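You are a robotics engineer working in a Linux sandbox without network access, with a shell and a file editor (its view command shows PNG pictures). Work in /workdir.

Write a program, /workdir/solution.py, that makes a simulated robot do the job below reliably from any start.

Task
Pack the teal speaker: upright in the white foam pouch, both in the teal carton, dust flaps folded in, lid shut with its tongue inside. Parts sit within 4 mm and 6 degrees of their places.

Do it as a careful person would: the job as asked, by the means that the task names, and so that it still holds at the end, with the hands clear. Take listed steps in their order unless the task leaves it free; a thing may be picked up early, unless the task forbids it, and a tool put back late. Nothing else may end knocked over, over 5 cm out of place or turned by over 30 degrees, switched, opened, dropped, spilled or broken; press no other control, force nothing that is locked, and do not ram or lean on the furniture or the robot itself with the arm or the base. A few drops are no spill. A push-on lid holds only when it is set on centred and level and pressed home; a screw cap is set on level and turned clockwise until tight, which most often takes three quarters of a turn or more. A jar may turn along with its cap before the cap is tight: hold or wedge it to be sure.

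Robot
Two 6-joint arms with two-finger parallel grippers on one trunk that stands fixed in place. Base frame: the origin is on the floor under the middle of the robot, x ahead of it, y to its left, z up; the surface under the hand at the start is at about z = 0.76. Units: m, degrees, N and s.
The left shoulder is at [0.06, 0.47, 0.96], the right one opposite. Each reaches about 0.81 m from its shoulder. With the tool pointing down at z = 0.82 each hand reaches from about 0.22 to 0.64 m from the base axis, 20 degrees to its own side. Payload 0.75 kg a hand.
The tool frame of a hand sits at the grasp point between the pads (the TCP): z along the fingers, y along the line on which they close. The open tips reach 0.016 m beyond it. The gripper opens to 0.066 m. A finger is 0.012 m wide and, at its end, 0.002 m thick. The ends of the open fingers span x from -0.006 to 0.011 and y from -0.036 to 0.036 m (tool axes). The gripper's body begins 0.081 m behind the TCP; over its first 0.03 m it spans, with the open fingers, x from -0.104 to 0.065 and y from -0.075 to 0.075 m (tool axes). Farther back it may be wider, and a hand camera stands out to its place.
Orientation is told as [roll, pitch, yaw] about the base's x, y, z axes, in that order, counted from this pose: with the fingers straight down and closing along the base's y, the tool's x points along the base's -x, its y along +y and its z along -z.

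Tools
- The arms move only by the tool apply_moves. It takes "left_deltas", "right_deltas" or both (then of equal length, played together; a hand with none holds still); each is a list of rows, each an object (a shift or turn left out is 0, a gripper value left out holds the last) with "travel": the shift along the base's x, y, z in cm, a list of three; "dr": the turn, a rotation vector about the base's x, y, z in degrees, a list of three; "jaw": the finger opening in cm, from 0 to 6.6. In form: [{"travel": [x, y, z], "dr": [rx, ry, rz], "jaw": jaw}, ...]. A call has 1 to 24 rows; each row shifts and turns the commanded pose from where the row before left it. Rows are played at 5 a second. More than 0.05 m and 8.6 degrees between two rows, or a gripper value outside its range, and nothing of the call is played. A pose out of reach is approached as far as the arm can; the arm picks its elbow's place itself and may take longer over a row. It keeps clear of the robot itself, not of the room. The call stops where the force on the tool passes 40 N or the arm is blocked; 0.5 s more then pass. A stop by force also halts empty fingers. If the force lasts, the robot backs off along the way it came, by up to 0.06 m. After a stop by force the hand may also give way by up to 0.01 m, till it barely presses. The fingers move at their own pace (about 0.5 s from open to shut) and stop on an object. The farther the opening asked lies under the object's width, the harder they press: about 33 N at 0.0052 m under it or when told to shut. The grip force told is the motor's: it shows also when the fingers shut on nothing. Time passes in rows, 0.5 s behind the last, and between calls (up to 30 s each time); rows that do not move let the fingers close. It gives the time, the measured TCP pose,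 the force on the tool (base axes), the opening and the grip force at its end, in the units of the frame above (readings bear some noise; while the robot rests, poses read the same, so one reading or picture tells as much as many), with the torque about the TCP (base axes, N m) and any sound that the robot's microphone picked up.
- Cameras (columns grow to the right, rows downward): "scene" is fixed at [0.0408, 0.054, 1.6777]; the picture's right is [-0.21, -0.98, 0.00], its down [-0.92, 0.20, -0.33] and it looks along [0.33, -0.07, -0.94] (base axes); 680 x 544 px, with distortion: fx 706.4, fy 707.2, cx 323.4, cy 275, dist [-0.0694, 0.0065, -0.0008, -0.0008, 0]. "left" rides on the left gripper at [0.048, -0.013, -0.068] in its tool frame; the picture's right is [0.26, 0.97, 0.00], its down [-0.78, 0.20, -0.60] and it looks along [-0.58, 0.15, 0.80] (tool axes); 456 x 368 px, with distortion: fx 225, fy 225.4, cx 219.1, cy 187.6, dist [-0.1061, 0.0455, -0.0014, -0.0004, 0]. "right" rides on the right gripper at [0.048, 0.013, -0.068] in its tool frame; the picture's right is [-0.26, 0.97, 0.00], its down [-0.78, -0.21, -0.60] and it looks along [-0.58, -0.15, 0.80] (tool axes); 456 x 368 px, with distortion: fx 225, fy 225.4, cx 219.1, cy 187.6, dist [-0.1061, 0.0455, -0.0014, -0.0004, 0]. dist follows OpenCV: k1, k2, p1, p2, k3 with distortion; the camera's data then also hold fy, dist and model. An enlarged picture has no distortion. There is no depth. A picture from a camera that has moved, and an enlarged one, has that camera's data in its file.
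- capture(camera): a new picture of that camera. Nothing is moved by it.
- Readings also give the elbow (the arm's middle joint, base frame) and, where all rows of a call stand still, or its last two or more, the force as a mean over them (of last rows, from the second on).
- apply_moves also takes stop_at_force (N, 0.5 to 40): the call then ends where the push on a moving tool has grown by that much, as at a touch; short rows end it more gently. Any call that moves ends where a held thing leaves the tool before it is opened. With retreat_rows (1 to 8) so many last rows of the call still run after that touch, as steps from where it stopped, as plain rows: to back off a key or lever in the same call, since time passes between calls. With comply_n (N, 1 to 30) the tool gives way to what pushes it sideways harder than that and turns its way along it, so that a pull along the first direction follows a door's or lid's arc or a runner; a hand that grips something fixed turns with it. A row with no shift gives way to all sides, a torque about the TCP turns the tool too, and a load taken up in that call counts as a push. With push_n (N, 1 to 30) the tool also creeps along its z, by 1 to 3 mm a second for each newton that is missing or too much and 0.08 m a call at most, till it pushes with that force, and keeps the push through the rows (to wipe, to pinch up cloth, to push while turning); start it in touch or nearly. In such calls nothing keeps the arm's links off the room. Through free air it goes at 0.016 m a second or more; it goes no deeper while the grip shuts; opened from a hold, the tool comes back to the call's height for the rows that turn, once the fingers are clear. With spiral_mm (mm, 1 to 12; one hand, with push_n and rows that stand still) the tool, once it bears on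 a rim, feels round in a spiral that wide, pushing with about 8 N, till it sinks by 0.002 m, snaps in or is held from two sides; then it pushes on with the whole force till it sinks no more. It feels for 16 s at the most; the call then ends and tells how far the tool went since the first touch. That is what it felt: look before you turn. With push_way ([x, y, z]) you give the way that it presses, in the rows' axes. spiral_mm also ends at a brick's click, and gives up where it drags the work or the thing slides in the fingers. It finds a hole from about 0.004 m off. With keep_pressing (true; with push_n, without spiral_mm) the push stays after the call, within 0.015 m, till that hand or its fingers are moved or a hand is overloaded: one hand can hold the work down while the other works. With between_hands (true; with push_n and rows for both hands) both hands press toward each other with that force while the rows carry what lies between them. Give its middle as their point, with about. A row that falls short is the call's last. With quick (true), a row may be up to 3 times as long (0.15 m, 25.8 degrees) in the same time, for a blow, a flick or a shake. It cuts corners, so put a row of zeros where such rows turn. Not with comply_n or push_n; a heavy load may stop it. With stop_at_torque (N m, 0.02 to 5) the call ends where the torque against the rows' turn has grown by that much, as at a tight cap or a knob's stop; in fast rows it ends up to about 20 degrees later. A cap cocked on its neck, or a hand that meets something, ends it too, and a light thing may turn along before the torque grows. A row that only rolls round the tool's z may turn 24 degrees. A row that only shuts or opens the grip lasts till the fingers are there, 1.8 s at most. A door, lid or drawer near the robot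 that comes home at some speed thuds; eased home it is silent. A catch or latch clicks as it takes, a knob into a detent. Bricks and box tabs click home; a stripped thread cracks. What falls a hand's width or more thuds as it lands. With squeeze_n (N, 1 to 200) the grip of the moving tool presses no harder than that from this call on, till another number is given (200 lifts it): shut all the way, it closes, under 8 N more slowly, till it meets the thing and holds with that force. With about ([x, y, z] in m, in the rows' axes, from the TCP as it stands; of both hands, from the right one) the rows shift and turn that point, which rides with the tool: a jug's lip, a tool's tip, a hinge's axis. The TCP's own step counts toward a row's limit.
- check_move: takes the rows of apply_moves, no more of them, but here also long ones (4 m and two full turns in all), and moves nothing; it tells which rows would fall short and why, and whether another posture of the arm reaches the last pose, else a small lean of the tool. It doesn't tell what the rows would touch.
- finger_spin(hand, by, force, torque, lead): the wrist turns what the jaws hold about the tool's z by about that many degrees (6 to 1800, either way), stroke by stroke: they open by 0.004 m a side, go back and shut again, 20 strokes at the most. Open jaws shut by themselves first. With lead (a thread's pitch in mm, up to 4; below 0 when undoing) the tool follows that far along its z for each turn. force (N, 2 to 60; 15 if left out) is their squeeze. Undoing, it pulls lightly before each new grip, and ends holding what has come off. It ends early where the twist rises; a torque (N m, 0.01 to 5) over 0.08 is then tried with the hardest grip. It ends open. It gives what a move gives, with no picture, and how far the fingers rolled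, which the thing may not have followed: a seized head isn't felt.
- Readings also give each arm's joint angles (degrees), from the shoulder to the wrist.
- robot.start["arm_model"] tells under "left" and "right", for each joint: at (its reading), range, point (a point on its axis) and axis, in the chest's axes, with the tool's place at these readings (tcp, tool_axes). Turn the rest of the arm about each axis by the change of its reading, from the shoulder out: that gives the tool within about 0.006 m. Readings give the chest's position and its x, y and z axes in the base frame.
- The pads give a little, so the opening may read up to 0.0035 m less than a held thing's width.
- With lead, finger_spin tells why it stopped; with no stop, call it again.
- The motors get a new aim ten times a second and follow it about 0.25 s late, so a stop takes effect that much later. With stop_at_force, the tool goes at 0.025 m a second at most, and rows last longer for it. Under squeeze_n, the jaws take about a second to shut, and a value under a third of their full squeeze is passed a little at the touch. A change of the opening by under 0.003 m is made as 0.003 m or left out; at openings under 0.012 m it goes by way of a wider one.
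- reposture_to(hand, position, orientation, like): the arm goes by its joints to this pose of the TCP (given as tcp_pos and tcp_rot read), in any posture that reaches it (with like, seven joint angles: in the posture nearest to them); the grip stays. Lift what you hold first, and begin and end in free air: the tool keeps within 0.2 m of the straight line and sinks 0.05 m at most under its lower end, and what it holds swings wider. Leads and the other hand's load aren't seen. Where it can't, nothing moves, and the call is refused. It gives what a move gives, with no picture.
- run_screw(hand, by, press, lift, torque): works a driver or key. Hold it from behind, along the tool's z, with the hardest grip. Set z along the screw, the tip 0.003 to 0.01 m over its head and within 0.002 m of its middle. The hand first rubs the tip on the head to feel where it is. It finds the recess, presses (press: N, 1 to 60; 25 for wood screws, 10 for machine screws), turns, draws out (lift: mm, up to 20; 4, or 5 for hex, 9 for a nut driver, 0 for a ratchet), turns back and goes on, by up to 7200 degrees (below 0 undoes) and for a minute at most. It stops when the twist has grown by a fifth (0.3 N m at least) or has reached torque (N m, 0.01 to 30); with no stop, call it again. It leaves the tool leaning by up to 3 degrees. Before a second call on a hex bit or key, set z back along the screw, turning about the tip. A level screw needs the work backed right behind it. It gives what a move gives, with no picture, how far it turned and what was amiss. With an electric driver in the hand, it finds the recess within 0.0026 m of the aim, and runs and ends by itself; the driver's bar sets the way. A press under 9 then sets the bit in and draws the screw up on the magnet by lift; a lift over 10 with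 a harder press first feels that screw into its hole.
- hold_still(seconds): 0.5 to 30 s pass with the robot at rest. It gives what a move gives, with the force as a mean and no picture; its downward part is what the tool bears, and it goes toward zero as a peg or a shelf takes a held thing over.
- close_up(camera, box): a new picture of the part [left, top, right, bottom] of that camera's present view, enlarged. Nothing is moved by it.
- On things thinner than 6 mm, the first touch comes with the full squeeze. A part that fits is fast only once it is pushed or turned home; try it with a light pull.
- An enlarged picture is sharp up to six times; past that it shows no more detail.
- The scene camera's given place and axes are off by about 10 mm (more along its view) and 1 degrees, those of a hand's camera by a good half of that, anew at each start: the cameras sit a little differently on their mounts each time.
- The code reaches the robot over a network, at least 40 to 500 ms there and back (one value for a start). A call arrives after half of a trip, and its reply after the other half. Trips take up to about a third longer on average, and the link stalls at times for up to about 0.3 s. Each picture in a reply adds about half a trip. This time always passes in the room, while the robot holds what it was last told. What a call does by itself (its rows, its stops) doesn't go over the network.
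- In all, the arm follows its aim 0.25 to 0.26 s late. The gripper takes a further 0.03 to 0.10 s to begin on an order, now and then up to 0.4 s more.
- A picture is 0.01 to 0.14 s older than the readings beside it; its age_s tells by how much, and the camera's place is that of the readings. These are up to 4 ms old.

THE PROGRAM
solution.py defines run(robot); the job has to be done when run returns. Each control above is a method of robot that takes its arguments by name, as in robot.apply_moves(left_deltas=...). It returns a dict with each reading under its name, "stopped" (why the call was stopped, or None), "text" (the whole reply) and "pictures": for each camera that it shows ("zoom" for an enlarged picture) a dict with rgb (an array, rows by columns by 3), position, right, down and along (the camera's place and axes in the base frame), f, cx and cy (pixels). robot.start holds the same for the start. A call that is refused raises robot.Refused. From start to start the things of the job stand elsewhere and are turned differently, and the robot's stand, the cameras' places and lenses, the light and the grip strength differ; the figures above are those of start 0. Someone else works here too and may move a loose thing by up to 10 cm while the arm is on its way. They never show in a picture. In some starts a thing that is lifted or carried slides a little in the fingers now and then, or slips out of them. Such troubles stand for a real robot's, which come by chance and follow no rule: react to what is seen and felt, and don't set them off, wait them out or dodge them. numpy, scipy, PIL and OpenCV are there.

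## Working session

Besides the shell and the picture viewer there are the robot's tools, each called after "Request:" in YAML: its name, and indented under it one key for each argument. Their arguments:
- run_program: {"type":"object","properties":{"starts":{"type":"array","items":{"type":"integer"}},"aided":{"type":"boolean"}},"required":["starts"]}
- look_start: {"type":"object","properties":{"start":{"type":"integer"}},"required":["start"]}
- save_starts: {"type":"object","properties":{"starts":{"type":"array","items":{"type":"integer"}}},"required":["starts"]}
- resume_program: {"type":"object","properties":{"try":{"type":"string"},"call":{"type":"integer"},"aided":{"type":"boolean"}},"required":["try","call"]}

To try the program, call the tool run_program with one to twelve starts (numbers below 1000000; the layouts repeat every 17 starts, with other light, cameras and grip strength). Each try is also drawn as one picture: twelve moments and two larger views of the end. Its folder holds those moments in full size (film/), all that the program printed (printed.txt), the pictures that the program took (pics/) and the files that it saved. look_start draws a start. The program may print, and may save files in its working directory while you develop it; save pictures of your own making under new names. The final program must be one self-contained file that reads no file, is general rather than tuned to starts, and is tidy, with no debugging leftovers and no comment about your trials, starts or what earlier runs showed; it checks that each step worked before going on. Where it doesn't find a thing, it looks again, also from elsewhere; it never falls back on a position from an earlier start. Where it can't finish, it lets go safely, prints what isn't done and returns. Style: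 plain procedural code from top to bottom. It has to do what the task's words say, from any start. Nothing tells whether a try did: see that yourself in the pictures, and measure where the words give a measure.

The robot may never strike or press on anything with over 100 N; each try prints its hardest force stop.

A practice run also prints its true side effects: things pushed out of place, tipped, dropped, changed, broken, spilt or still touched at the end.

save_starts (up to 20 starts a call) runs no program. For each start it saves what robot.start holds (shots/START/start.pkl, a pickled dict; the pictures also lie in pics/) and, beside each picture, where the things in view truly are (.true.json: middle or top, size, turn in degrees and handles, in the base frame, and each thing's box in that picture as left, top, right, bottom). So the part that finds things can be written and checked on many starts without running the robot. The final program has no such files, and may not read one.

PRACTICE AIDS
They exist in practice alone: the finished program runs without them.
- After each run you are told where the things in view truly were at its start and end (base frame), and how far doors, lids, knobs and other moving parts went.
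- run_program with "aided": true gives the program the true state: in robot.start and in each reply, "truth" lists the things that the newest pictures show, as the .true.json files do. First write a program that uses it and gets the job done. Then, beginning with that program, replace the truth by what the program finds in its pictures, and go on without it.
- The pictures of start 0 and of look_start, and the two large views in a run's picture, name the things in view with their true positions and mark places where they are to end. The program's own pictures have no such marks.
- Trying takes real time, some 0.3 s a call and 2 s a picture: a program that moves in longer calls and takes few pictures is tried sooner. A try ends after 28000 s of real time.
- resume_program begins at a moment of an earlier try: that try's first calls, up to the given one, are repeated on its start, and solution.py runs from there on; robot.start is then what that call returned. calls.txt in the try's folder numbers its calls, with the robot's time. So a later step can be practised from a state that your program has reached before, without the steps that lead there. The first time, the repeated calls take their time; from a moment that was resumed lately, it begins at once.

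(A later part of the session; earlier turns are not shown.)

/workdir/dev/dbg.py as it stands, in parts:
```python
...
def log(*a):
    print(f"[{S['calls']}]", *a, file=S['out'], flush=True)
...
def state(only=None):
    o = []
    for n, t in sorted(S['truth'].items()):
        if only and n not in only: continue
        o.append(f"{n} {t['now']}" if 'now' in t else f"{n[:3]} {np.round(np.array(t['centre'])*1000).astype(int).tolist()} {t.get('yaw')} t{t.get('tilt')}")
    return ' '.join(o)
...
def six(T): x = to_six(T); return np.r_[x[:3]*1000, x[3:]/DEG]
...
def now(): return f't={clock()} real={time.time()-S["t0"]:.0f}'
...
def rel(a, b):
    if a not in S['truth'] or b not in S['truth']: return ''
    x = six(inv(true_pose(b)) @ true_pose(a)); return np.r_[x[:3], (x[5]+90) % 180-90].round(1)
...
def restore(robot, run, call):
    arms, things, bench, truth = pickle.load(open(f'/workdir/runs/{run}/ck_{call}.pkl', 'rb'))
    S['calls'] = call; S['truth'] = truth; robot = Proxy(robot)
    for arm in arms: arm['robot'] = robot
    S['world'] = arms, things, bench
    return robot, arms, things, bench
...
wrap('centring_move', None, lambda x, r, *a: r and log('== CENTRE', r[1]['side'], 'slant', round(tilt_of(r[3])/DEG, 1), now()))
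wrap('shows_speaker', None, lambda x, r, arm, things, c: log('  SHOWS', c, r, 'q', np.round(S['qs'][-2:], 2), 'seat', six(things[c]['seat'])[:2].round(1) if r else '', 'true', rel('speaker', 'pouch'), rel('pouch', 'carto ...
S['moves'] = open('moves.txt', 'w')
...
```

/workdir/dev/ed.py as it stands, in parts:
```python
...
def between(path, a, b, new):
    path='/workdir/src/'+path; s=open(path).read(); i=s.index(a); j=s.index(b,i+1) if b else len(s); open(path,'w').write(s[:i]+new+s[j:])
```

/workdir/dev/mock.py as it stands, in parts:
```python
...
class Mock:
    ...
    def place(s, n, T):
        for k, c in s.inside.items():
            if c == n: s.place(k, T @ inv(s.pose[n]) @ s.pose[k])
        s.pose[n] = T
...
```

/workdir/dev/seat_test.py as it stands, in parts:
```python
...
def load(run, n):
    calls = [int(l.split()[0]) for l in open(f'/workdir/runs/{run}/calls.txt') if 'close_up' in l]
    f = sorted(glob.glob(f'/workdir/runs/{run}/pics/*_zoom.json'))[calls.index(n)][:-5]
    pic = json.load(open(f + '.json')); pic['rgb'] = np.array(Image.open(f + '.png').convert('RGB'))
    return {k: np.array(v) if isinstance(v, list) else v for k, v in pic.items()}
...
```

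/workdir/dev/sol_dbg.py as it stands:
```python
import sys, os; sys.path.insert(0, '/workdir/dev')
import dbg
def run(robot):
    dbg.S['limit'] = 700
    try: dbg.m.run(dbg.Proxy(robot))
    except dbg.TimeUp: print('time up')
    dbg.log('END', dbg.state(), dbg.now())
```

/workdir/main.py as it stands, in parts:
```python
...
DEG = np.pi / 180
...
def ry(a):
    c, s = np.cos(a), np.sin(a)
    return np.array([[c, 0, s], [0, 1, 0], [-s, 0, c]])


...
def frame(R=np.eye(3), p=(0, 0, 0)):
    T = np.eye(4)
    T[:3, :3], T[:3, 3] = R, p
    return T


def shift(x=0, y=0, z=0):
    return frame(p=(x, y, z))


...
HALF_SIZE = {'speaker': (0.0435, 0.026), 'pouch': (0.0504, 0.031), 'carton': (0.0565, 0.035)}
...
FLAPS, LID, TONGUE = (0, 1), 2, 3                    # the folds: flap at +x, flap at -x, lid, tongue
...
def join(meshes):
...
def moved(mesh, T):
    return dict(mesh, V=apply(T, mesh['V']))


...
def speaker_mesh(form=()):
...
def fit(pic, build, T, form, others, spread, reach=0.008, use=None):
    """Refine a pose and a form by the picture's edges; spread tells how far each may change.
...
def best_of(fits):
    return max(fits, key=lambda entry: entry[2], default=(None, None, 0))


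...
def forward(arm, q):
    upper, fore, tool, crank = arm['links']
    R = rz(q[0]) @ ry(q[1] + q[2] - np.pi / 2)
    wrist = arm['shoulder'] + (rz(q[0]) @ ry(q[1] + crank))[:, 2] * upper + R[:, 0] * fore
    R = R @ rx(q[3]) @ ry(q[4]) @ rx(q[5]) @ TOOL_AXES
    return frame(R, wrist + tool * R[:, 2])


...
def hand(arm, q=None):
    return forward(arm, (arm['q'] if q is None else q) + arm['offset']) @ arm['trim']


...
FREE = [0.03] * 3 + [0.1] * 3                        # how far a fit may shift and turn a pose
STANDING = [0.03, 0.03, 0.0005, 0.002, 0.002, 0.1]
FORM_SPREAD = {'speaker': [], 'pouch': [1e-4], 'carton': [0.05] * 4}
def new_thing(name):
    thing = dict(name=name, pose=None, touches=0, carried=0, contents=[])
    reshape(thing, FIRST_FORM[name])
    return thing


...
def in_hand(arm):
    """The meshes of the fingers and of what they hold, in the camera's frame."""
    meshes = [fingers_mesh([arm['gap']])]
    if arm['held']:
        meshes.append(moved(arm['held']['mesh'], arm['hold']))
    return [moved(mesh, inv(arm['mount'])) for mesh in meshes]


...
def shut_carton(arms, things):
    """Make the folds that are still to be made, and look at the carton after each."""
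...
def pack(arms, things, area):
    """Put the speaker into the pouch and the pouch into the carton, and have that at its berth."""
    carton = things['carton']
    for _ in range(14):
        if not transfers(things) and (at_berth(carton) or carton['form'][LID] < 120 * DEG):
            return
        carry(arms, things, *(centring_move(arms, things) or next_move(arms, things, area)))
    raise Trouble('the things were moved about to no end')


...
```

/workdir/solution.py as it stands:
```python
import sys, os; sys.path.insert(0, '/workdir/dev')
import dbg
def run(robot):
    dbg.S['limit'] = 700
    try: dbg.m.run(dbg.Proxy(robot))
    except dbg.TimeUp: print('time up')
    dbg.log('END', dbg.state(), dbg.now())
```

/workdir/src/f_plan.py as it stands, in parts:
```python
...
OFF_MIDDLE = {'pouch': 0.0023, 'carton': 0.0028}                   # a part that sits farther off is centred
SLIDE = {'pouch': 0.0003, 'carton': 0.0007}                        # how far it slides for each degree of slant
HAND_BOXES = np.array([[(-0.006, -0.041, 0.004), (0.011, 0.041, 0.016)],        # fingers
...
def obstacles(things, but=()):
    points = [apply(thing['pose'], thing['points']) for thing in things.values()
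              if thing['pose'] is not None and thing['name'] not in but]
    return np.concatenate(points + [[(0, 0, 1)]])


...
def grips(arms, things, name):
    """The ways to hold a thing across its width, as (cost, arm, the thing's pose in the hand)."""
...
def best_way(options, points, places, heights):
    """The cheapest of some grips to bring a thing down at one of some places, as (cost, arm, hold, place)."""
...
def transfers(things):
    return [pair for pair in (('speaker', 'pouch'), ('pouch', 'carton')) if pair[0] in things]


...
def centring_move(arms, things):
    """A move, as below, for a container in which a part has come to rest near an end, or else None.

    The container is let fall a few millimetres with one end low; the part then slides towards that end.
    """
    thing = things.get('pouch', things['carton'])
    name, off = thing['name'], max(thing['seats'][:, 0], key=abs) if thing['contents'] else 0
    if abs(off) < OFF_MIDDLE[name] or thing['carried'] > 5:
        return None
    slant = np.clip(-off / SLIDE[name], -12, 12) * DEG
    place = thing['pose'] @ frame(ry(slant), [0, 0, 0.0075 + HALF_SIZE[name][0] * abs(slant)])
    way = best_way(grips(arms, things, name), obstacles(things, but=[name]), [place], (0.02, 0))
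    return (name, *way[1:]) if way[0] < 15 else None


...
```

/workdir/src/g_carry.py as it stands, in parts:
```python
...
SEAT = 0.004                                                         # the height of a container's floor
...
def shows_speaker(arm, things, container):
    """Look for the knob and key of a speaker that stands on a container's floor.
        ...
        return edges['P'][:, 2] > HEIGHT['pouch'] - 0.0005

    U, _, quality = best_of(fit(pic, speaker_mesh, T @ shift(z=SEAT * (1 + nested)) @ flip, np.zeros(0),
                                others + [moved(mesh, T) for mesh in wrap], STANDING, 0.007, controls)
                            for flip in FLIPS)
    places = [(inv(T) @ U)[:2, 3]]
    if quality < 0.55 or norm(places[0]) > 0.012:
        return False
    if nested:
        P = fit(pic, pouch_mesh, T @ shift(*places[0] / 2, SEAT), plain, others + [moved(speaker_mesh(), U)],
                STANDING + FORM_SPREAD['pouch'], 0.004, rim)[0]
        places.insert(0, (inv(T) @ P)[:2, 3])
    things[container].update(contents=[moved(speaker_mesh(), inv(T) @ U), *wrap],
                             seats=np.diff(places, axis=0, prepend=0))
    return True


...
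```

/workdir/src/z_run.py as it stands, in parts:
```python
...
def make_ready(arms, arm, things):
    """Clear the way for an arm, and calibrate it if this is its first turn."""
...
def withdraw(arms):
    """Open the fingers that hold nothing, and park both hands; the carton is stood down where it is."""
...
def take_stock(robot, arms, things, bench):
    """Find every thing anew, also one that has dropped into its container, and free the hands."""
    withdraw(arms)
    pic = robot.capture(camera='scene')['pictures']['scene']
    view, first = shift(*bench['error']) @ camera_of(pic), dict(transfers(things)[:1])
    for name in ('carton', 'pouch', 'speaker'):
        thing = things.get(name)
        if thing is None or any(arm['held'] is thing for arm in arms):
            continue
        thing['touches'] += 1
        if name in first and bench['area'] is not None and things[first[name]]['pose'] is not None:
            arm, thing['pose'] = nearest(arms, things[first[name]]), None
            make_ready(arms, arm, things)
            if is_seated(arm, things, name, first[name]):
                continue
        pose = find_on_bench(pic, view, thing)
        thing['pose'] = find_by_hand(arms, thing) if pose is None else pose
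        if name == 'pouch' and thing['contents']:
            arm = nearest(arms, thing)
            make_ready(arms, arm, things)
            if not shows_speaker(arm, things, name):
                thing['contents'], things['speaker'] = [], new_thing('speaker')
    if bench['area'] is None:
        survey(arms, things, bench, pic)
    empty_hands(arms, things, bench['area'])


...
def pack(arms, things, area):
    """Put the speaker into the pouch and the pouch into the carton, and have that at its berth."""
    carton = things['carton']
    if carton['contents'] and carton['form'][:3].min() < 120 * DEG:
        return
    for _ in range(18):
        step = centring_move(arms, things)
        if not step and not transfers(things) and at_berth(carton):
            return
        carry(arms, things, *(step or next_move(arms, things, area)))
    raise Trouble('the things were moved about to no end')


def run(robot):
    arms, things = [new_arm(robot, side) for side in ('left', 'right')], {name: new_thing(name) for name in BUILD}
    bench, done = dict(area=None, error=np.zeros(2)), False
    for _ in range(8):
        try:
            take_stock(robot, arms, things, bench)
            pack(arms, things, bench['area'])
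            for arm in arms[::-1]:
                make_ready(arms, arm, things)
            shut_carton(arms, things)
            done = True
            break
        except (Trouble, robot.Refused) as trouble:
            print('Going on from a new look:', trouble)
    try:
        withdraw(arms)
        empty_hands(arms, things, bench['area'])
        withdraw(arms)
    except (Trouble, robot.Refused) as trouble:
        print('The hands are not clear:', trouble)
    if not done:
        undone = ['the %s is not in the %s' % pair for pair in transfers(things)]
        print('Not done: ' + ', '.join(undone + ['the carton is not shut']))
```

```bash
cd /workdir; python3 - <<'EOF'
import sys; sys.path.insert(0,'dev'); from ed import *
sub('z_run.py', "carton['form'][:3].min() < 120 * DEG", "carton['form'][LID] < 120 * DEG")
between('z_run.py', "    if not done:\n", None, '''    undone = ['the %s is not in the %s' % pair for pair in transfers(things)] + ['the carton is not shut'] * (not shut)
    for name, off in zip(('pouch', 'speaker'), norm(things['carton']['seats'], axis=1)):
        print('The %s was last seen %.1f mm from its place.' % (name, 1000 * off))
        undone += ['the %s is not within 4 mm of its place' % name] * int(off > 0.004)
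    print('Not done: ' + ', '.join(undone) if undone else 'The speaker is packed and the carton is shut.')
''')
sub('z_run.py', "bench, done = ", "bench, shut = ")
sub('z_run.py', "done = True", "shut = True")
sub('e_look.py', "carried=0, contents=[])", "carried=0, contents=[], seats=np.zeros((0, 2)))")
sub('f_plan.py', "max(thing['seats'][:, 0], key=abs) if thing['contents'] else 0", "max(thing['seats'][:, 0], key=abs, default=0)")
sub('z_run.py', "thing['contents'], things['speaker'] = [], new_thing('speaker')", "thing.update(contents=[], seats=thing['seats'][:0])\n                things['speaker'] = new_thing('speaker')")
s=open('dev/dbg.py').read()
s=s.replace("six(things[c]['seat'])[:2].round(1) if r else ''", "(things[c]['seats']*1000).round(1).ravel() if r else ''")
open('dev/dbg.py','w').write(s)
EOF
sh dev/build.sh; cat dev/build.sh; grep -n "'seat'" main.py dev/mock.py dev/dbg.py dev/plan_*.py; (timeout 550 python3 dev/mock.py 3 2>&1 | tail -5; grep -E 'SHOWS|CENTRE|== move' /tmp/mock/dbg.txt | cut -c1-140)
```

```text
#!/bin/sh
cat /workdir/src/*.py > /workdir/main.py
dev/dbg.py:104:wrap('shows_speaker', None, lambda x, r, arm, things, c: log('  SHOWS', c, r, 'q', np.round(S['qs'][-2:], 2), 'seat', (things[c]['seats']*1000).round(1).ravel() if r else '', 'true', rel('speaker', 'pouch'), rel('pouch', 'carton') if c == 'carton' else ''))
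The pouch was last seen 0.1 mm from its place.
The speaker was last seen 0.1 mm from its place.
The speaker is packed and the carton is shut.
3 t=295 calls=173 ['speaker falls 24 into pouch', 'pouch falls -2 into None', 'pouch falls 51 into carton'] spe [-0.1, 0.1, 4.0, -0.1] pou [0.1, -0.0, 4.0, 0.1] folds [ 0.  0.  0. 88.]
[19] == move speaker right pitch 10 pouch t=25.0 real=8
[45]   SHOWS pouch True q [1.   0.15] seat [-0.1  0.1] true [-0.1  0.1  4.   0. ] 
[45] == move pouch right pitch 0 [318. -48.   0.] t=61.3 real=10
[64]   SHOWS pouch True q [1.  0.2] seat [-0.1  0.1] true [-0.1  0.1  4.   0. ] 
[64] == move pouch left pitch 0 carton t=85.5 real=11
[106]   SHOWS carton True q [0.18 1.  ] seat [ 0.1 -0.  -0.1  0.1] true [-0.1  0.1  4.   0. ] [ 0.1 -0.   4.   0. ]
```

```bash
cd /workdir; ls runs/058_start39/ck*; cat > dev/exp.py <<'EOF'
import sys; sys.path.insert(0, '/workdir/dev')
import dbg
from dbg import *
def run(robot):
    robot, arms, things, bench = restore(robot, '058_start39', 220)
    things['carton']['carried'] = 1
    m.shows_speaker(arms[0], things, 'carton')
    m.pack(arms, things, bench['area'])
    for arm in arms[::-1]: m.make_ready(arms, arm, things)
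    m.shut_carton(arms, things)
    m.withdraw(arms)
    log('END', state(), now())
    print(things['carton']['seats'], rel('speaker', 'pouch'), rel('pouch', 'carton'))
EOF
cp dev/exp.py solution.py
```

```text
runs/058_start39/ck_132.pkl
runs/058_start39/ck_139.pkl
runs/058_start39/ck_148.pkl
runs/058_start39/ck_155.pkl
runs/058_start39/ck_164.pkl
runs/058_start39/ck_171.pkl
runs/058_start39/ck_180.pkl
runs/058_start39/ck_187.pkl
runs/058_start39/ck_197.pkl
runs/058_start39/ck_204.pkl
runs/058_start39/ck_213.pkl
runs/058_start39/ck_220.pkl
```

Request:
resume_program:
  try: "058_start39"
  call: 220
  aided: true

```text
start 39: the program ran to its end; ended at 676 s after 150 calls; force stops 0; side effects: none; picture: runs/059_start39/film.png
truly, at the start (base frame, m): teal carton middle [0.398, 0.143, 0.819], turned 32.0 degrees; white foam pouch middle [0.481, -0.149, 0.805], turned -92.0 degrees; teal speaker middle [0.348, -0.042, 0.808], turned 95.0 degrees; right teal dust flap middle [0.342, 0.106, 0.889], turned to 132.0 degrees (shut 0.0, open 90.0); tongue of the teal carton middle [0.44, 0.076, 0.926], turned to 100.0 degrees (shut 90.0, open 0.0); teal carton lid middle [0.429, 0.092, 0.899], turned to 140.1 degrees (shut 0.0, open 90.0); left teal dust flap middle [0.456, 0.177, 0.889], turned to 132.0 degrees (shut 0.0, open 90.0); volume knob middle [0.604, 0.083, 0.85], turned to 60.0 degrees (shut 0.0, open 120.0); power key middle [0.607, 0.056, 0.846], slid to -0.0 (shut 0.0, open 0.002); left dust flap middle [0.673, 0.156, 0.894], turned to 90.0 degrees (shut 0.0, open 90.0); tuck flap middle [0.703, 0.212, 0.952], turned to 12.0 degrees (shut 90.0, open 0.0); right dust flap middle [0.671, 0.268, 0.894], turned to 90.0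 degrees (shut 0.0, open 90.0); portable speaker middle [0.605, 0.058, 0.802], turned -86.0 degrees; carton lid middle [0.705, 0.212, 0.911], turned to 90.0 degrees (shut 0.0, open 90.0); carrying strap middle [0.608, 0.014, 0.809], turned to -0.0 degrees (shut 0.0, open 180.0); volume knob middle [0.613, -0.037, 0.85], turned to 60.0 degrees (shut 0.0, open 120.0)
truly, at the end (base frame, m): teal carton middle [0.358, 0.148, 0.819], turned 5.0 degrees; white foam pouch middle [0.354, 0.145, 0.809], turned 5.0 degrees; teal speaker middle [0.354, 0.145, 0.816], turned 5.0 degrees; check scale tare button middle [0.324, -0.435, 0.779], slid to -0.0 (shut 0.0, open 0.002); check scale middle [0.41, -0.38, 0.769], turned -90.0 degrees; tongue of the teal carton middle [0.355, 0.181, 0.87], turned to 87.8 degrees (shut 90.0, open 0.0); teal carton lid middle [0.358, 0.147, 0.878], turned to 0.0 degrees (shut 0.0, open 90.0); right teal dust flap middle [0.32, 0.143, 0.877], turned to 0.6 degrees (shut 0.0, open 90.0); left teal dust flap middle [0.397, 0.15, 0.877], turned to 0.6 degrees (shut 0.0, open 90.0); scrap of tape middle [0.633, 0.473, 0.76], turned -48.0 degrees
truly, parts that move: right teal dust flap turns from 0 (shut) to 90 (open) degrees: 132 at the start, -0 to 135.5 on the way, 0.6 at the end; tongue of the teal carton turns from 90 (shut) to 0 (open) degrees: 100 at the start, 14.9 to 110 on the way, 87.8 at the end; teal carton lid turns from 0 (shut) to 90 (open) degrees: 140.1 at the start, -0 to 159.6 on the way, 0 at the end; left teal dust flap turns from 0 (shut) to 90 (open) degrees: 132 at the start, -0 to 134.4 on the way, 0.6 at the end; volume knob turns from 0 (shut) to 120 (open) degrees: 60 at the start, 60 to 60 on the way, 60 at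 the end; power key slides from 0 (shut) to 2 (open) mm: -0 at the start, -0 to -0 on the way, -0 at the end; left dust flap turns from 0 (shut) to 90 (open) degrees: 90 at the start, 90 to 90 on the way, 90 at the end; tuck flap turns from 90 (shut) to 0 (open) degrees: 12 at the start, 12 to 12 on the way, 12 at the end
[[-0. -0.]
 [-0. -0.]] [0. 0. 4. 0.] [-4.2 -2.6  4.   0. ]
```

```bash
cd /workdir; cp dev/sol_dbg.py solution.py; grep -E 'SHOWS|CENTRE|== move|CK|END|FAIL' runs/059_start39/dbg.txt | sed -E 's/f\+.*IN/IN/' | cut -c1-170
```

```text
[222]   SHOWS carton True q [0.33 0.84] seat [-4.5 -2.7 -2.1  0.1] true [-3.   0.2  4.   0. ] [-4.1 -1.8  4.   0. ]
[222] == CENTRE left slant 6.4 t=367.1 real=360
[231] CK pick car [358, 166, 822] 3.0 t3 IN [-3.   0.2  4.   0. ] [-4.1 -1.8  4.   0. ] t=385.1 real=412
[238]   SHOWS carton True q [0.29 0.86] seat [-4.5 -2.6  1.3 -2. ] true [ 0.9 -2.1  4.   0. ] [-4.1 -1.7  4.   0. ]
[238] CK carry car [360, 167, 819] 4.0 t0 IN [ 0.9 -2.1  4.   0. ] [-4.1 -1.7  4.   0. ] t=394.7 real=442
[238] == CENTRE left slant 6.4 t=394.7 real=442
[247] CK pick car [360, 171, 823] 3.0 t3 IN [ 0.9 -2.1  4.   0. ] [-4.1 -1.8  4.   1. ] t=408.2 real=477
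[254]   SHOWS carton True q [0.26 0.57] seat [ 1.2 -2.7 -2.6 -1.4] true [ 1.9 -1.2  4.   0. ] [-4.2 -1.6  4.   0. ]
[254] CK carry car [362, 172, 819] 5.0 t0 IN [ 1.9 -1.2  4.   0. ] [-4.2 -1.6  4.   0. ] t=416.8 real=505
[254] == move carton left pitch 0 [350. 135.   5.] t=416.8 real=505
[263] CK pick car [360, 175, 823] 5.0 t2 IN [ 2.9 -1.3  4.   0. ] [-4.2 -1.6  4.   0. ] t=430.5 real=537
[270]   SHOWS carton True q [0.32 0.57] seat [ 1.3 -2.6 -3.1 -1.3] true [ 1.9 -1.2  4.  -1. ] [-4.2 -1.6  4.   1. ]
[270] CK carry car [359, 139, 819] 5.0 t0 IN [ 1.9 -1.2  4.  -1. ] [-4.2 -1.6  4.   1. ] t=439.8 real=567
[270] == CENTRE left slant 4.4 t=439.8 real=567
[279] CK pick car [358, 142, 822] 6.0 t2 IN [ 1.9 -1.2  4.  -1. ] [-4.2 -1.6  4.   0. ] t=453.4 real=599
[286]   SHOWS carton True q [0.21 0.97] seat [-4.  -3.1  4.8 -1.7] true [ 3.9 -1.4  4.   0. ] [-3.3 -2.7  4.   0. ]
[286] CK carry car [358, 143, 819] 6.0 t0 IN [ 3.9 -1.4  4.   0. ] [-3.3 -2.7  4.   0. ] t=462.3 real=628
[286] == CENTRE left slant 6.9 t=462.3 real=628
[295] CK pick car [357, 145, 823] 6.0 t2 IN [ 2.9 -1.3  4.   0. ] [-3.3 -2.7  4.   0. ] t=476.0 real=668
[302]   SHOWS carton True q [0.29 0.65] seat [-0.3 -3.1 -3.4 -1.8] true [-0.1 -1.   4.  -1. ] [-4.2 -2.6  4.   0. ]
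[302] CK carry car [356, 146, 819] 5.0 t0 IN [-0.1 -1.   4.  -1. ] [-4.2 -2.6  4.   0. ] t=485.2 real=705
[310] CK fold_flap car [356, 146, 819] 5.0 t0 IN [-0.1 -1.   4.  -1. ] [-4.2 -2.6  4.   0. ] t=507.0 real=768
[316] CK fold_flap car [356, 146, 819] 5.0 t0 IN [-0.1 -1.   4.  -1. ] [-4.2 -2.6  4.   0. ] t=521.3 real=808
[325] CK raise_lid car [358, 148, 819] 5.0 t0 IN [0. 0. 4. 0.] [-4.2 -2.6  4.   0. ] t=548.6 real=875
[333] CK get_behind_lid car [358, 148, 819] 5.0 t0 IN [0. 0. 4. 0.] [-4.2 -2.6  4.   0. ] t=566.0 real=913
[338] CK lower_lid car [358, 148, 819] 5.0 t0 IN [0. 0. 4. 0.] [-4.2 -2.6  4.   0. ] t=582.8 real=964
[350] CK tuck_tongue car [358, 148, 819] 5.0 t0 IN [0. 0. 4. 0.] [-4.2 -2.6  4.   0. ] t=604.2 real=1047
[359] CK ease_off car [358, 148, 819] 5.0 t0 IN [0. 0. 4. 0.] [-4.2 -2.6  4.   0. ] t=650.1 real=1181
[362] CK shut_lid car [358, 148, 819] 5.0 t0 IN [0. 0. 4. 0.] [-4.2 -2.6  4.   0. ] t=657.6 real=1200
[370] END car [358, 148, 819] 5.0 t0 f+ 0.6 f- 0.6 lid 0.0 pou [354, 145, 809] 5.0 t0 spe [354, 145, 816] 5.0 t0 tongue 87.8 t=676.1 real=1240
```

```bash
cd /workdir; python3 - <<'EOF'
import sys; sys.path.insert(0,'dev'); from ed import *
between('g_carry.py', "    if nested:\n", "    things[container].update(contents", '''    if nested:
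        others.append(moved(speaker_mesh(), U))
        P = best_of(fit(pic, pouch_mesh, T @ shift(x, places[0][1] / 2, SEAT), plain, others,
                        STANDING + FORM_SPREAD['pouch'], 0.003, rim) for x in (0, -0.003, 0.003))[0]
        places.insert(0, (inv(T) @ P)[:2, 3])
''')
between('f_plan.py', "    thing = things.get('pouch'", "    way = best_way(grips(arms, things, name), obstacles(things, but=[name]), [place]", '''    thing = things.get('pouch', things['carton'])
    name = thing['name']
    slants = [-off / slide for off, slide in zip(thing['seats'][:, 0], SLIDE[name]) if abs(off) > OFF_MIDDLE[name]]
    if not slants or thing['carried'] > 6:
        return None
    slant = np.clip(slants[0], -12, 12) * DEG
    place = thing.get('berth', thing['pose']) @ frame(ry(slant), [0, 0, 0.0075 + HALF_SIZE[name][0] * abs(slant)])
''')
sub('f_plan.py', "SLIDE = {'pouch': 0.0003, 'carton': 0.0007}                        # how far it slides for each degree of slant",
 "SLIDE = {'pouch': [0.0003], 'carton': [0.00035, 0.0007]}           # how far each slides for a degree of slant")
EOF
sh dev/build.sh
cat > dev/rim_test.py <<'EOF'
import sys; sys.path.insert(0, '/workdir'); sys.path.insert(0, '/workdir/dev')
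from seat_test import *
import main as m
np.set_printoptions(precision=1, suppress=True, linewidth=200)
for f in sorted(sum((glob.glob('/workdir/runs/%s*/dbg.txt' % a) for a in sys.argv[1:]), [])):
    run = f.split('/')[-2]
    for l in open(f):
        mm = re.match(r'\[(\d+)\]   SHOWS carton True', l)
        if not mm: continue
        n = int(mm[1])
        try: arms, things, bench, truth = pickle.load(open(f'/workdir/runs/{run}/ck_{n}.pkl', 'rb'))
        except FileNotFoundError: continue
        arm = arms[0]; th = things['carton']
        files = sorted(glob.glob(f'/workdir/runs/{run}/pics/*_zoom.json'))
        eye = (hand(arm) @ arm['given'] if False else forward(arm, arm['q']) @ arm['given'])[:3, 3]
        g = min(files, key=lambda g: norm(np.array(json.load(open(g))['position']) - eye))[:-5]
        pic = json.load(open(g + '.json')); pic['rgb'] = np.array(Image.open(g + '.png').convert('RGB'))
        pic = {k: np.array(v) if isinstance(v, list) else v for k, v in pic.items()}
        T = fit(pic, carton_mesh, inv(hand(arm) @ arm['mount']) @ th['pose'], th['form'], in_hand(arm), FREE + FORM_SPREAD['carton'], 0.004)[0]
        m.view_from_above = lambda *a: (pic, T)
        ok = m.shows_speaker(arm, things, 'carton')
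        print(run[1:], n, ok, (th['seats'] * 1000).ravel(), 'true s,p', l.split('true')[1].strip())
EOF
python3 dev/rim_test.py 058 059 057
```

```text
57_start38 155 True [-1.3  1.8 -0.5  0.7] true s,p [-0.9  1.1  4.   0. ] [-0.8  2.1  4.   0. ]
57_start39 123 True [-0.4 -0.1 -3.4  0.6] true s,p [-4.   0.3  4.   0. ] [-0.9  1.1  4.   0. ]
57_start40 125 True [ 0.1  0.4  2.3 -0.1] true s,p [ 2.  -0.2  4.   0. ] [ 0.1  1.   4.  -1. ]
57_start41 134 True [-0.3  0.9 -2.8  1. ] true s,p [ 2.9 -1.3  4.   0. ] [ 0.2  2.   4.  -1. ]
57_start44 151 True [-1.1 -0.2  0.  -0.4] true s,p [0. 0. 4. 1.] [-1.   0.1  4.   0. ]
57_start45 121 True [-0.3 -0.5  1.6  0.3] true s,p [-1.   0.1  4.   0. ] [0. 0. 4. 0.]
57_start46 138 True [-1.  -0.3  0.5  0.2] true s,p [0. 0. 4. 0.] [-1.   0.1  4.   0. ]
57_start47 142 True [-0.2  0.3  0.3  0.1] true s,p [ 1.  -0.1  4.   0. ] [-1.   0.1  4.  -1. ]
57_start48 119 True [ 1.4 -0.1  0.6 -0.4] true s,p [0. 0. 4. 0.] [ 2.  -0.1  4.   0. ]
57_start49 131 True [ 0.9  0.7  1.2 -0.8] true s,p [-1.   0.1  4.   0. ] [1.1 0.9 4.  0. ]
58_start39 139 True [-0.4  0.  -0.2 -0.9] true s,p [-0.1 -1.   4.   1. ] [-0.9  1.1  4.   1. ]
58_start39 155 True [ 3.2 -0.7  4.2 -1.8] true s,p [ 2.9 -1.4  4.   0. ] [ 4.  -0.3  4.   2. ]
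58_start39 171 True [ 2.2 -1.7  2.  -0.8] true s,p [ 2.  -0.2  4.   1. ] [ 3.  -0.3  4.   2. ]
58_start39 187 True [ 2.6 -1.4  0.  -0.4] true s,p [ 0. -0.  4. -1.] [ 2.  -0.1  4.   1. ]
58_start39 204 True [ 0.4 -1.6 -2.3 -0.4] true s,p [-2.   0.2  4.  -3. ] [-0.1 -1.   4.   2. ]
58_start39 220 True [-3.  -2.8 -2.7 -0. ] true s,p [-4.   0.2  4.  -1. ] [-2.1 -1.9  4.   0. ]
59_start39 238 True [-4.5 -2.6  1.3 -2. ] true s,p [ 0.9 -2.1  4.   0. ] [-4.1 -1.7  4.   0. ]
59_start39 254 True [-4.6 -2.7  3.1 -1.4] true s,p [ 1.9 -1.2  4.   0. ] [-4.2 -1.6  4.   0. ]
59_start39 270 True [-4.7 -2.7  2.9 -1.3] true s,p [ 1.9 -1.2  4.  -1. ] [-4.2 -1.6  4.   1. ]
59_start39 286 True [-4.1 -3.1  4.9 -1.7] true s,p [ 3.9 -1.4  4.   0. ] [-3.3 -2.7  4.   0. ]
59_start39 302 True [-4.9 -3.1  1.3 -1.8] true s,p [-0.1 -1.   4.  -1. ] [-4.2 -2.6  4.   0. ]
```

```bash
cd /workdir; sed -i 's/= 700/= 900/' dev/sol_dbg.py; cp dev/sol_dbg.py solution.py; cp main.py dev/main_060.py; df -h /workdir | tail -1
```

```text
/dev/vda        252G  6.0G   76G   8% /
```

Request:
run_program:
  starts: [50,51,52,53,54,55,56,57,58,59,60,61]
  aided: true

```text
start 50: the program ran to its end; ended at 422 s after 206 calls; force stops 0; side effects: none; picture: runs/060_start50/film.png
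truly, at the start (base frame, m): teal carton middle [0.432, 0.155, 0.819], turned 1.0 degrees; white foam pouch middle [0.397, 0.02, 0.805], turned -67.0 degrees; teal speaker middle [0.314, -0.168, 0.808], turned -16.0 degrees; tongue of the teal carton middle [0.433, 0.076, 0.926], turned to 100.0 degrees (shut 90.0, open 0.0); right teal dust flap middle [0.364, 0.152, 0.889], turned to 132.0 degrees (shut 0.0, open 90.0); teal carton lid middle [0.433, 0.096, 0.899], turned to 140.1 degrees (shut 0.0, open 90.0); volume knob middle [0.563, -0.087, 0.85], turned to 60.0 degrees (shut 0.0, open 120.0); power key middle [0.562, -0.114, 0.846], slid to -0.0 (shut 0.0, open 0.002); left teal dust flap middle [0.499, 0.155, 0.889], turned to 132.0 degrees (shut 0.0, open 90.0); power key middle [0.557, 0.006, 0.846], slid to -0.0 (shut 0.0, open 0.002); volume knob middle [0.565, -0.207, 0.85], turned to 60.0 degrees (shut 0.0, open 120.0); carrying strap middle [0.555, -0.156, 0.809], turned to -0.0 degrees (shut 0.0, open 180.0); volume knob middle [0.554, 0.033, 0.85], turned to 60.0 degrees (shut 0.0, open 120.0); portable speaker middle [0.56, -0.112, 0.802], turned -96.0 degrees; carrying strap middle [0.558, -0.036, 0.809], turned to -0.0 degrees (shut 0.0, open 180.0); power key middle [0.567, -0.234, 0.846], slid to -0.0 (shut 0.0, open 0.002)
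truly, at the end (base frame, m): teal carton middle [0.361, 0.138, 0.819], turned 6.0 degrees; white foam pouch middle [0.362, 0.137, 0.809], turned 6.0 degrees; teal speaker middle [0.362, 0.137, 0.816], turned 6.0 degrees; check scale tare button middle [0.274, -0.485, 0.779], slid to -0.0 (shut 0.0, open 0.002); check scale middle [0.36, -0.43, 0.769], turned -90.0 degrees; tongue of the teal carton middle [0.358, 0.17, 0.87], turned to 87.8 degrees (shut 90.0, open 0.0); teal carton lid middle [0.361, 0.136, 0.878], turned to 0.0 degrees (shut 0.0, open 90.0); right teal dust flap middle [0.323, 0.132, 0.877], turned to 0.6 degrees (shut 0.0, open 90.0); scrap of tape middle [0.583, 0.423, 0.76], turned -48.0 degrees; left teal dust flap middle [0.4, 0.14, 0.877], turned to 0.6 degrees (shut 0.0, open 90.0); power key middle [0.567, -0.234, 0.846], slid to -0.0 (shut 0.0, open 0.002); volume knob middle [0.565, -0.207, 0.85], turned to 60.0 degrees (shut 0.0, open 120.0)
truly, parts that move: tongue of the teal carton turns from 90 (shut) to 0 (open) degrees: 100 at the start, 15.9 to 103 on the way, 87.8 at the end; right teal dust flap turns from 0 (shut) to 90 (open) degrees: 132 at the start, -0 to 132.1 on the way, 0.6 at the end; teal carton lid turns from 0 (shut) to 90 (open) degrees: 140.1 at the start, -0 to 144 on the way, 0 at the end; volume knob turns from 0 (shut) to 120 (open) degrees: 60 at the start, 60 to 60 on the way, 60 at the end; power key slides from 0 (shut) to 2 (open) mm: -0 at the start, -0 to -0 on the way, -0 at the end; left teal dust flap turns from 0 (shut) to 90 (open) degrees: 132 at the start, -0 to 132.1 on the way, 0.6 at the end; volume knob turns from 0 (shut) to 120 (open) degrees: 60 at the start, 60 to 60 on the way, 60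 at the end; carrying strap turns from 0 (shut) to 180 (open) degrees: -0 at the start, -0 to -0 on the way, -0 at the end
The pouch was last seen 1.4 mm from its place.
The speaker was last seen 0.1 mm from its place.
The speaker is packed and the carton is shut.

start 51: the program ran to its end; ended at 390 s after 182 calls; force stops 0; side effects: none; picture: runs/060_start51/film.png
truly, at the start (base frame, m): teal carton middle [0.386, 0.155, 0.819], turned -56.0 degrees; white foam pouch middle [0.435, -0.034, 0.805], turned 177.0 degrees; teal speaker middle [0.297, -0.122, 0.808], turned 43.0 degrees; tongue of the teal carton middle [0.32, 0.111, 0.926], turned to 100.0 degrees (shut 90.0, open 0.0); teal carton lid middle [0.337, 0.122, 0.899], turned to 140.1 degrees (shut 0.0, open 90.0); right teal dust flap middle [0.347, 0.21, 0.889], turned to 132.0 degrees (shut 0.0, open 90.0); left teal dust flap middle [0.422, 0.098, 0.889], turned to 132.0 degrees (shut 0.0, open 90.0); power key middle [0.562, -0.064, 0.846], slid to -0.0 (shut 0.0, open 0.002); volume knob middle [0.563, -0.037, 0.85], turned to 60.0 degrees (shut 0.0, open 120.0); volume knob middle [0.565, -0.157, 0.85], turned to 60.0 degrees (shut 0.0, open 120.0); volume knob middle [0.554, 0.083, 0.85], turned to 60.0 degrees (shut 0.0, open 120.0); carrying strap middle [0.555, -0.106, 0.809], turned to -0.0 degrees (shut 0.0, open 180.0); power key middle [0.567, -0.184, 0.846], slid to -0.0 (shut 0.0, open 0.002); portable speaker middle [0.56, -0.061, 0.802], turned -96.0 degrees; power key middle [0.557, 0.056, 0.846], slid to -0.0 (shut 0.0, open 0.002); carrying strap middle [0.558, 0.014, 0.809], turned to -0.0 degrees (shut 0.0, open 180.0)
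truly, at the end (base frame, m): teal carton middle [0.347, 0.135, 0.819], turned 5.0 degrees; white foam pouch middle [0.347, 0.135, 0.809], turned 4.0 degrees; teal speaker middle [0.347, 0.136, 0.816], turned -176.0 degrees; check scale tare button middle [0.274, -0.435, 0.779], slid to -0.0 (shut 0.0, open 0.002); check scale middle [0.36, -0.38, 0.769], turned -90.0 degrees; tongue of the teal carton middle [0.344, 0.168, 0.87], turned to 87.8 degrees (shut 90.0, open 0.0); teal carton lid middle [0.347, 0.134, 0.878], turned to 0.0 degrees (shut 0.0, open 90.0); right teal dust flap middle [0.308, 0.13, 0.877], turned to 0.6 degrees (shut 0.0, open 90.0); left teal dust flap middle [0.385, 0.136, 0.877], turned to 0.6 degrees (shut 0.0, open 90.0); right dust flap middle [0.621, 0.268, 0.894], turned to 90.0 degrees (shut 0.0, open 90.0)
truly, parts that move: tongue of the teal carton turns from 90 (shut) to 0 (open) degrees: 100 at the start, 15.9 to 108.6 on the way, 87.8 at the end; teal carton lid turns from 0 (shut) to 90 (open) degrees: 140.1 at the start, -0 to 143.5 on the way, 0 at the end; right teal dust flap turns from 0 (shut) to 90 (open) degrees: 132 at the start, -0 to 132.1 on the way, 0.6 at the end; left teal dust flap turns from 0 (shut) to 90 (open) degrees: 132 at the start, -0 to 132 on the way, 0.6 at the end; power key slides from 0 (shut) to 2 (open) mm: -0 at the start, -0 to -0 on the way, -0 at the end; volume knob turns from 0 (shut) to 120 (open) degrees: 60 at the start, 60 to 60 on the way, 60 at the end; volume knob turns from 0 (shut) to 120 (open) degrees: 60 at the start, 60 to 60 on the way, 60 at the end; volume knob turns from 0 (shut) to 120 (open) degrees: 60 at the start, 60 to 60 on the way, 60 at the end
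The pouch was last seen 0.8 mm from its place.
The speaker was last seen 0.2 mm from its place.
The speaker is packed and the carton is shut.

start 52: the program ran to its end; ended at 405 s after 198 calls; force stops 0; side effects: none; picture: runs/060_start52/film.png
truly, at the start (base frame, m): teal carton middle [0.46, 0.149, 0.819], turned -169.0 degrees; white foam pouch middle [0.416, -0.03, 0.805], turned 156.0 degrees; teal speaker middle [0.42, -0.175, 0.808], turned -88.0 degrees; tongue of the teal carton middle [0.444, 0.227, 0.926], turned to 100.0 degrees (shut 90.0, open 0.0); left teal dust flap middle [0.394, 0.138, 0.889], turned to 132.0 degrees (shut 0.0, open 90.0); teal carton lid middle [0.448, 0.208, 0.899], turned to 140.1 degrees (shut 0.0, open 90.0); right teal dust flap middle [0.525, 0.165, 0.889], turned to 132.0 degrees (shut 0.0, open 90.0); volume knob middle [0.654, 0.033, 0.85], turned to 60.0 degrees (shut 0.0, open 120.0); right dust flap middle [0.721, 0.218, 0.894], turned to 90.0 degrees (shut 0.0, open 90.0)
truly, at the end (base frame, m): teal carton middle [0.403, 0.136, 0.819], turned 5.0 degrees; white foam pouch middle [0.404, 0.135, 0.809], turned 6.0 degrees; teal speaker middle [0.403, 0.135, 0.816], turned 6.0 degrees; check scale tare button middle [0.374, -0.485, 0.779], slid to -0.0 (shut 0.0, open 0.002); check scale middle [0.46, -0.43, 0.769], turned -90.0 degrees; tongue of the teal carton middle [0.401, 0.168, 0.87], turned to 87.8 degrees (shut 90.0, open 0.0); right teal dust flap middle [0.365, 0.13, 0.877], turned to 0.6 degrees (shut 0.0, open 90.0); teal carton lid middle [0.404, 0.134, 0.878], turned to 0.0 degrees (shut 0.0, open 90.0); left teal dust flap middle [0.442, 0.137, 0.877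], turned to 0.6 degrees (shut 0.0, open 90.0)
truly, parts that move: tongue of the teal carton turns from 90 (shut) to 0 (open) degrees: 100 at the start, 15 to 100.1 on the way, 87.8 at the end; left teal dust flap turns from 0 (shut) to 90 (open) degrees: 132 at the start, -0 to 132 on the way, 0.6 at the end; teal carton lid turns from 0 (shut) to 90 (open) degrees: 140.1 at the start, -0 to 143.1 on the way, 0 at the end; right teal dust flap turns from 0 (shut) to 90 (open) degrees: 132 at the start, -0 to 132.1 on the way, 0.6 at the end; volume knob turns from 0 (shut) to 120 (open) degrees: 60 at the start, 60 to 60 on the way, 60 at the end; right dust flap turns from 0 (shut) to 90 (open) degrees: 90 at the start, 90 to 90 on the way, 90 at the end; check scale tare button slides from 0 (shut) to 2 (open) mm: -0 at the start, -0 to -0 on the way, -0 at the end; volume knob turns from 0 (shut) to 120 (open) degrees: 60 at the start, 60 to 60 on the way, 60 at the end
The pouch was last seen 0.6 mm from its place.
The speaker was last seen 1.4 mm from its place.
The speaker is packed and the carton is shut.

start 53: the program ran to its end; ended at 493 s after 233 calls; force stops 0; side effects: none; picture: runs/060_start53/film.png
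truly, at the start (base frame, m): teal carton middle [0.35, -0.005, 0.819], turned 48.0 degrees; white foam pouch middle [0.447, -0.164, 0.805], turned 30.0 degrees; teal speaker middle [0.473, 0.044, 0.808], turned -103.0 degrees; left teal dust flap middle [0.396, 0.044, 0.889], turned to 132.0 degrees (shut 0.0, open 90.0); teal carton lid middle [0.394, -0.044, 0.899], turned to 140.1 degrees (shut 0.0, open 90.0); tongue of the teal carton middle [0.408, -0.058, 0.926], turned to 100.0 degrees (shut 90.0, open 0.0); right teal dust flap middle [0.306, -0.056, 0.889], turned to 132.0 degrees (shut 0.0, open 90.0); right dust flap middle [0.621, 0.118, 0.894], turned to 90.0 degrees (shut 0.0, open 90.0); volume knob middle [0.554, -0.067, 0.85], turned to 60.0 degrees (shut 0.0, open 120.0); tuck flap middle [0.653, 0.062, 0.952], turned to 12.0 degrees (shut 90.0, open 0.0); left dust flap middle [0.623, 0.006, 0.894], turned to 90.0 degrees (shut 0.0, open 90.0); carton lid middle [0.655, 0.062, 0.911], turned to 90.0 degrees (shut 0.0, open 90.0); power key middle [0.557, -0.094, 0.846], slid to -0.0 (shut 0.0, open 0.002); speaker carton middle [0.621, 0.062, 0.819], turned 91.0 degrees; volume knob middle [0.563, -0.187, 0.85], turned to 60.0 degrees (shut 0.0, open 120.0); portable speaker middle [0.555, -0.092, 0.802], turned -86.0 degrees
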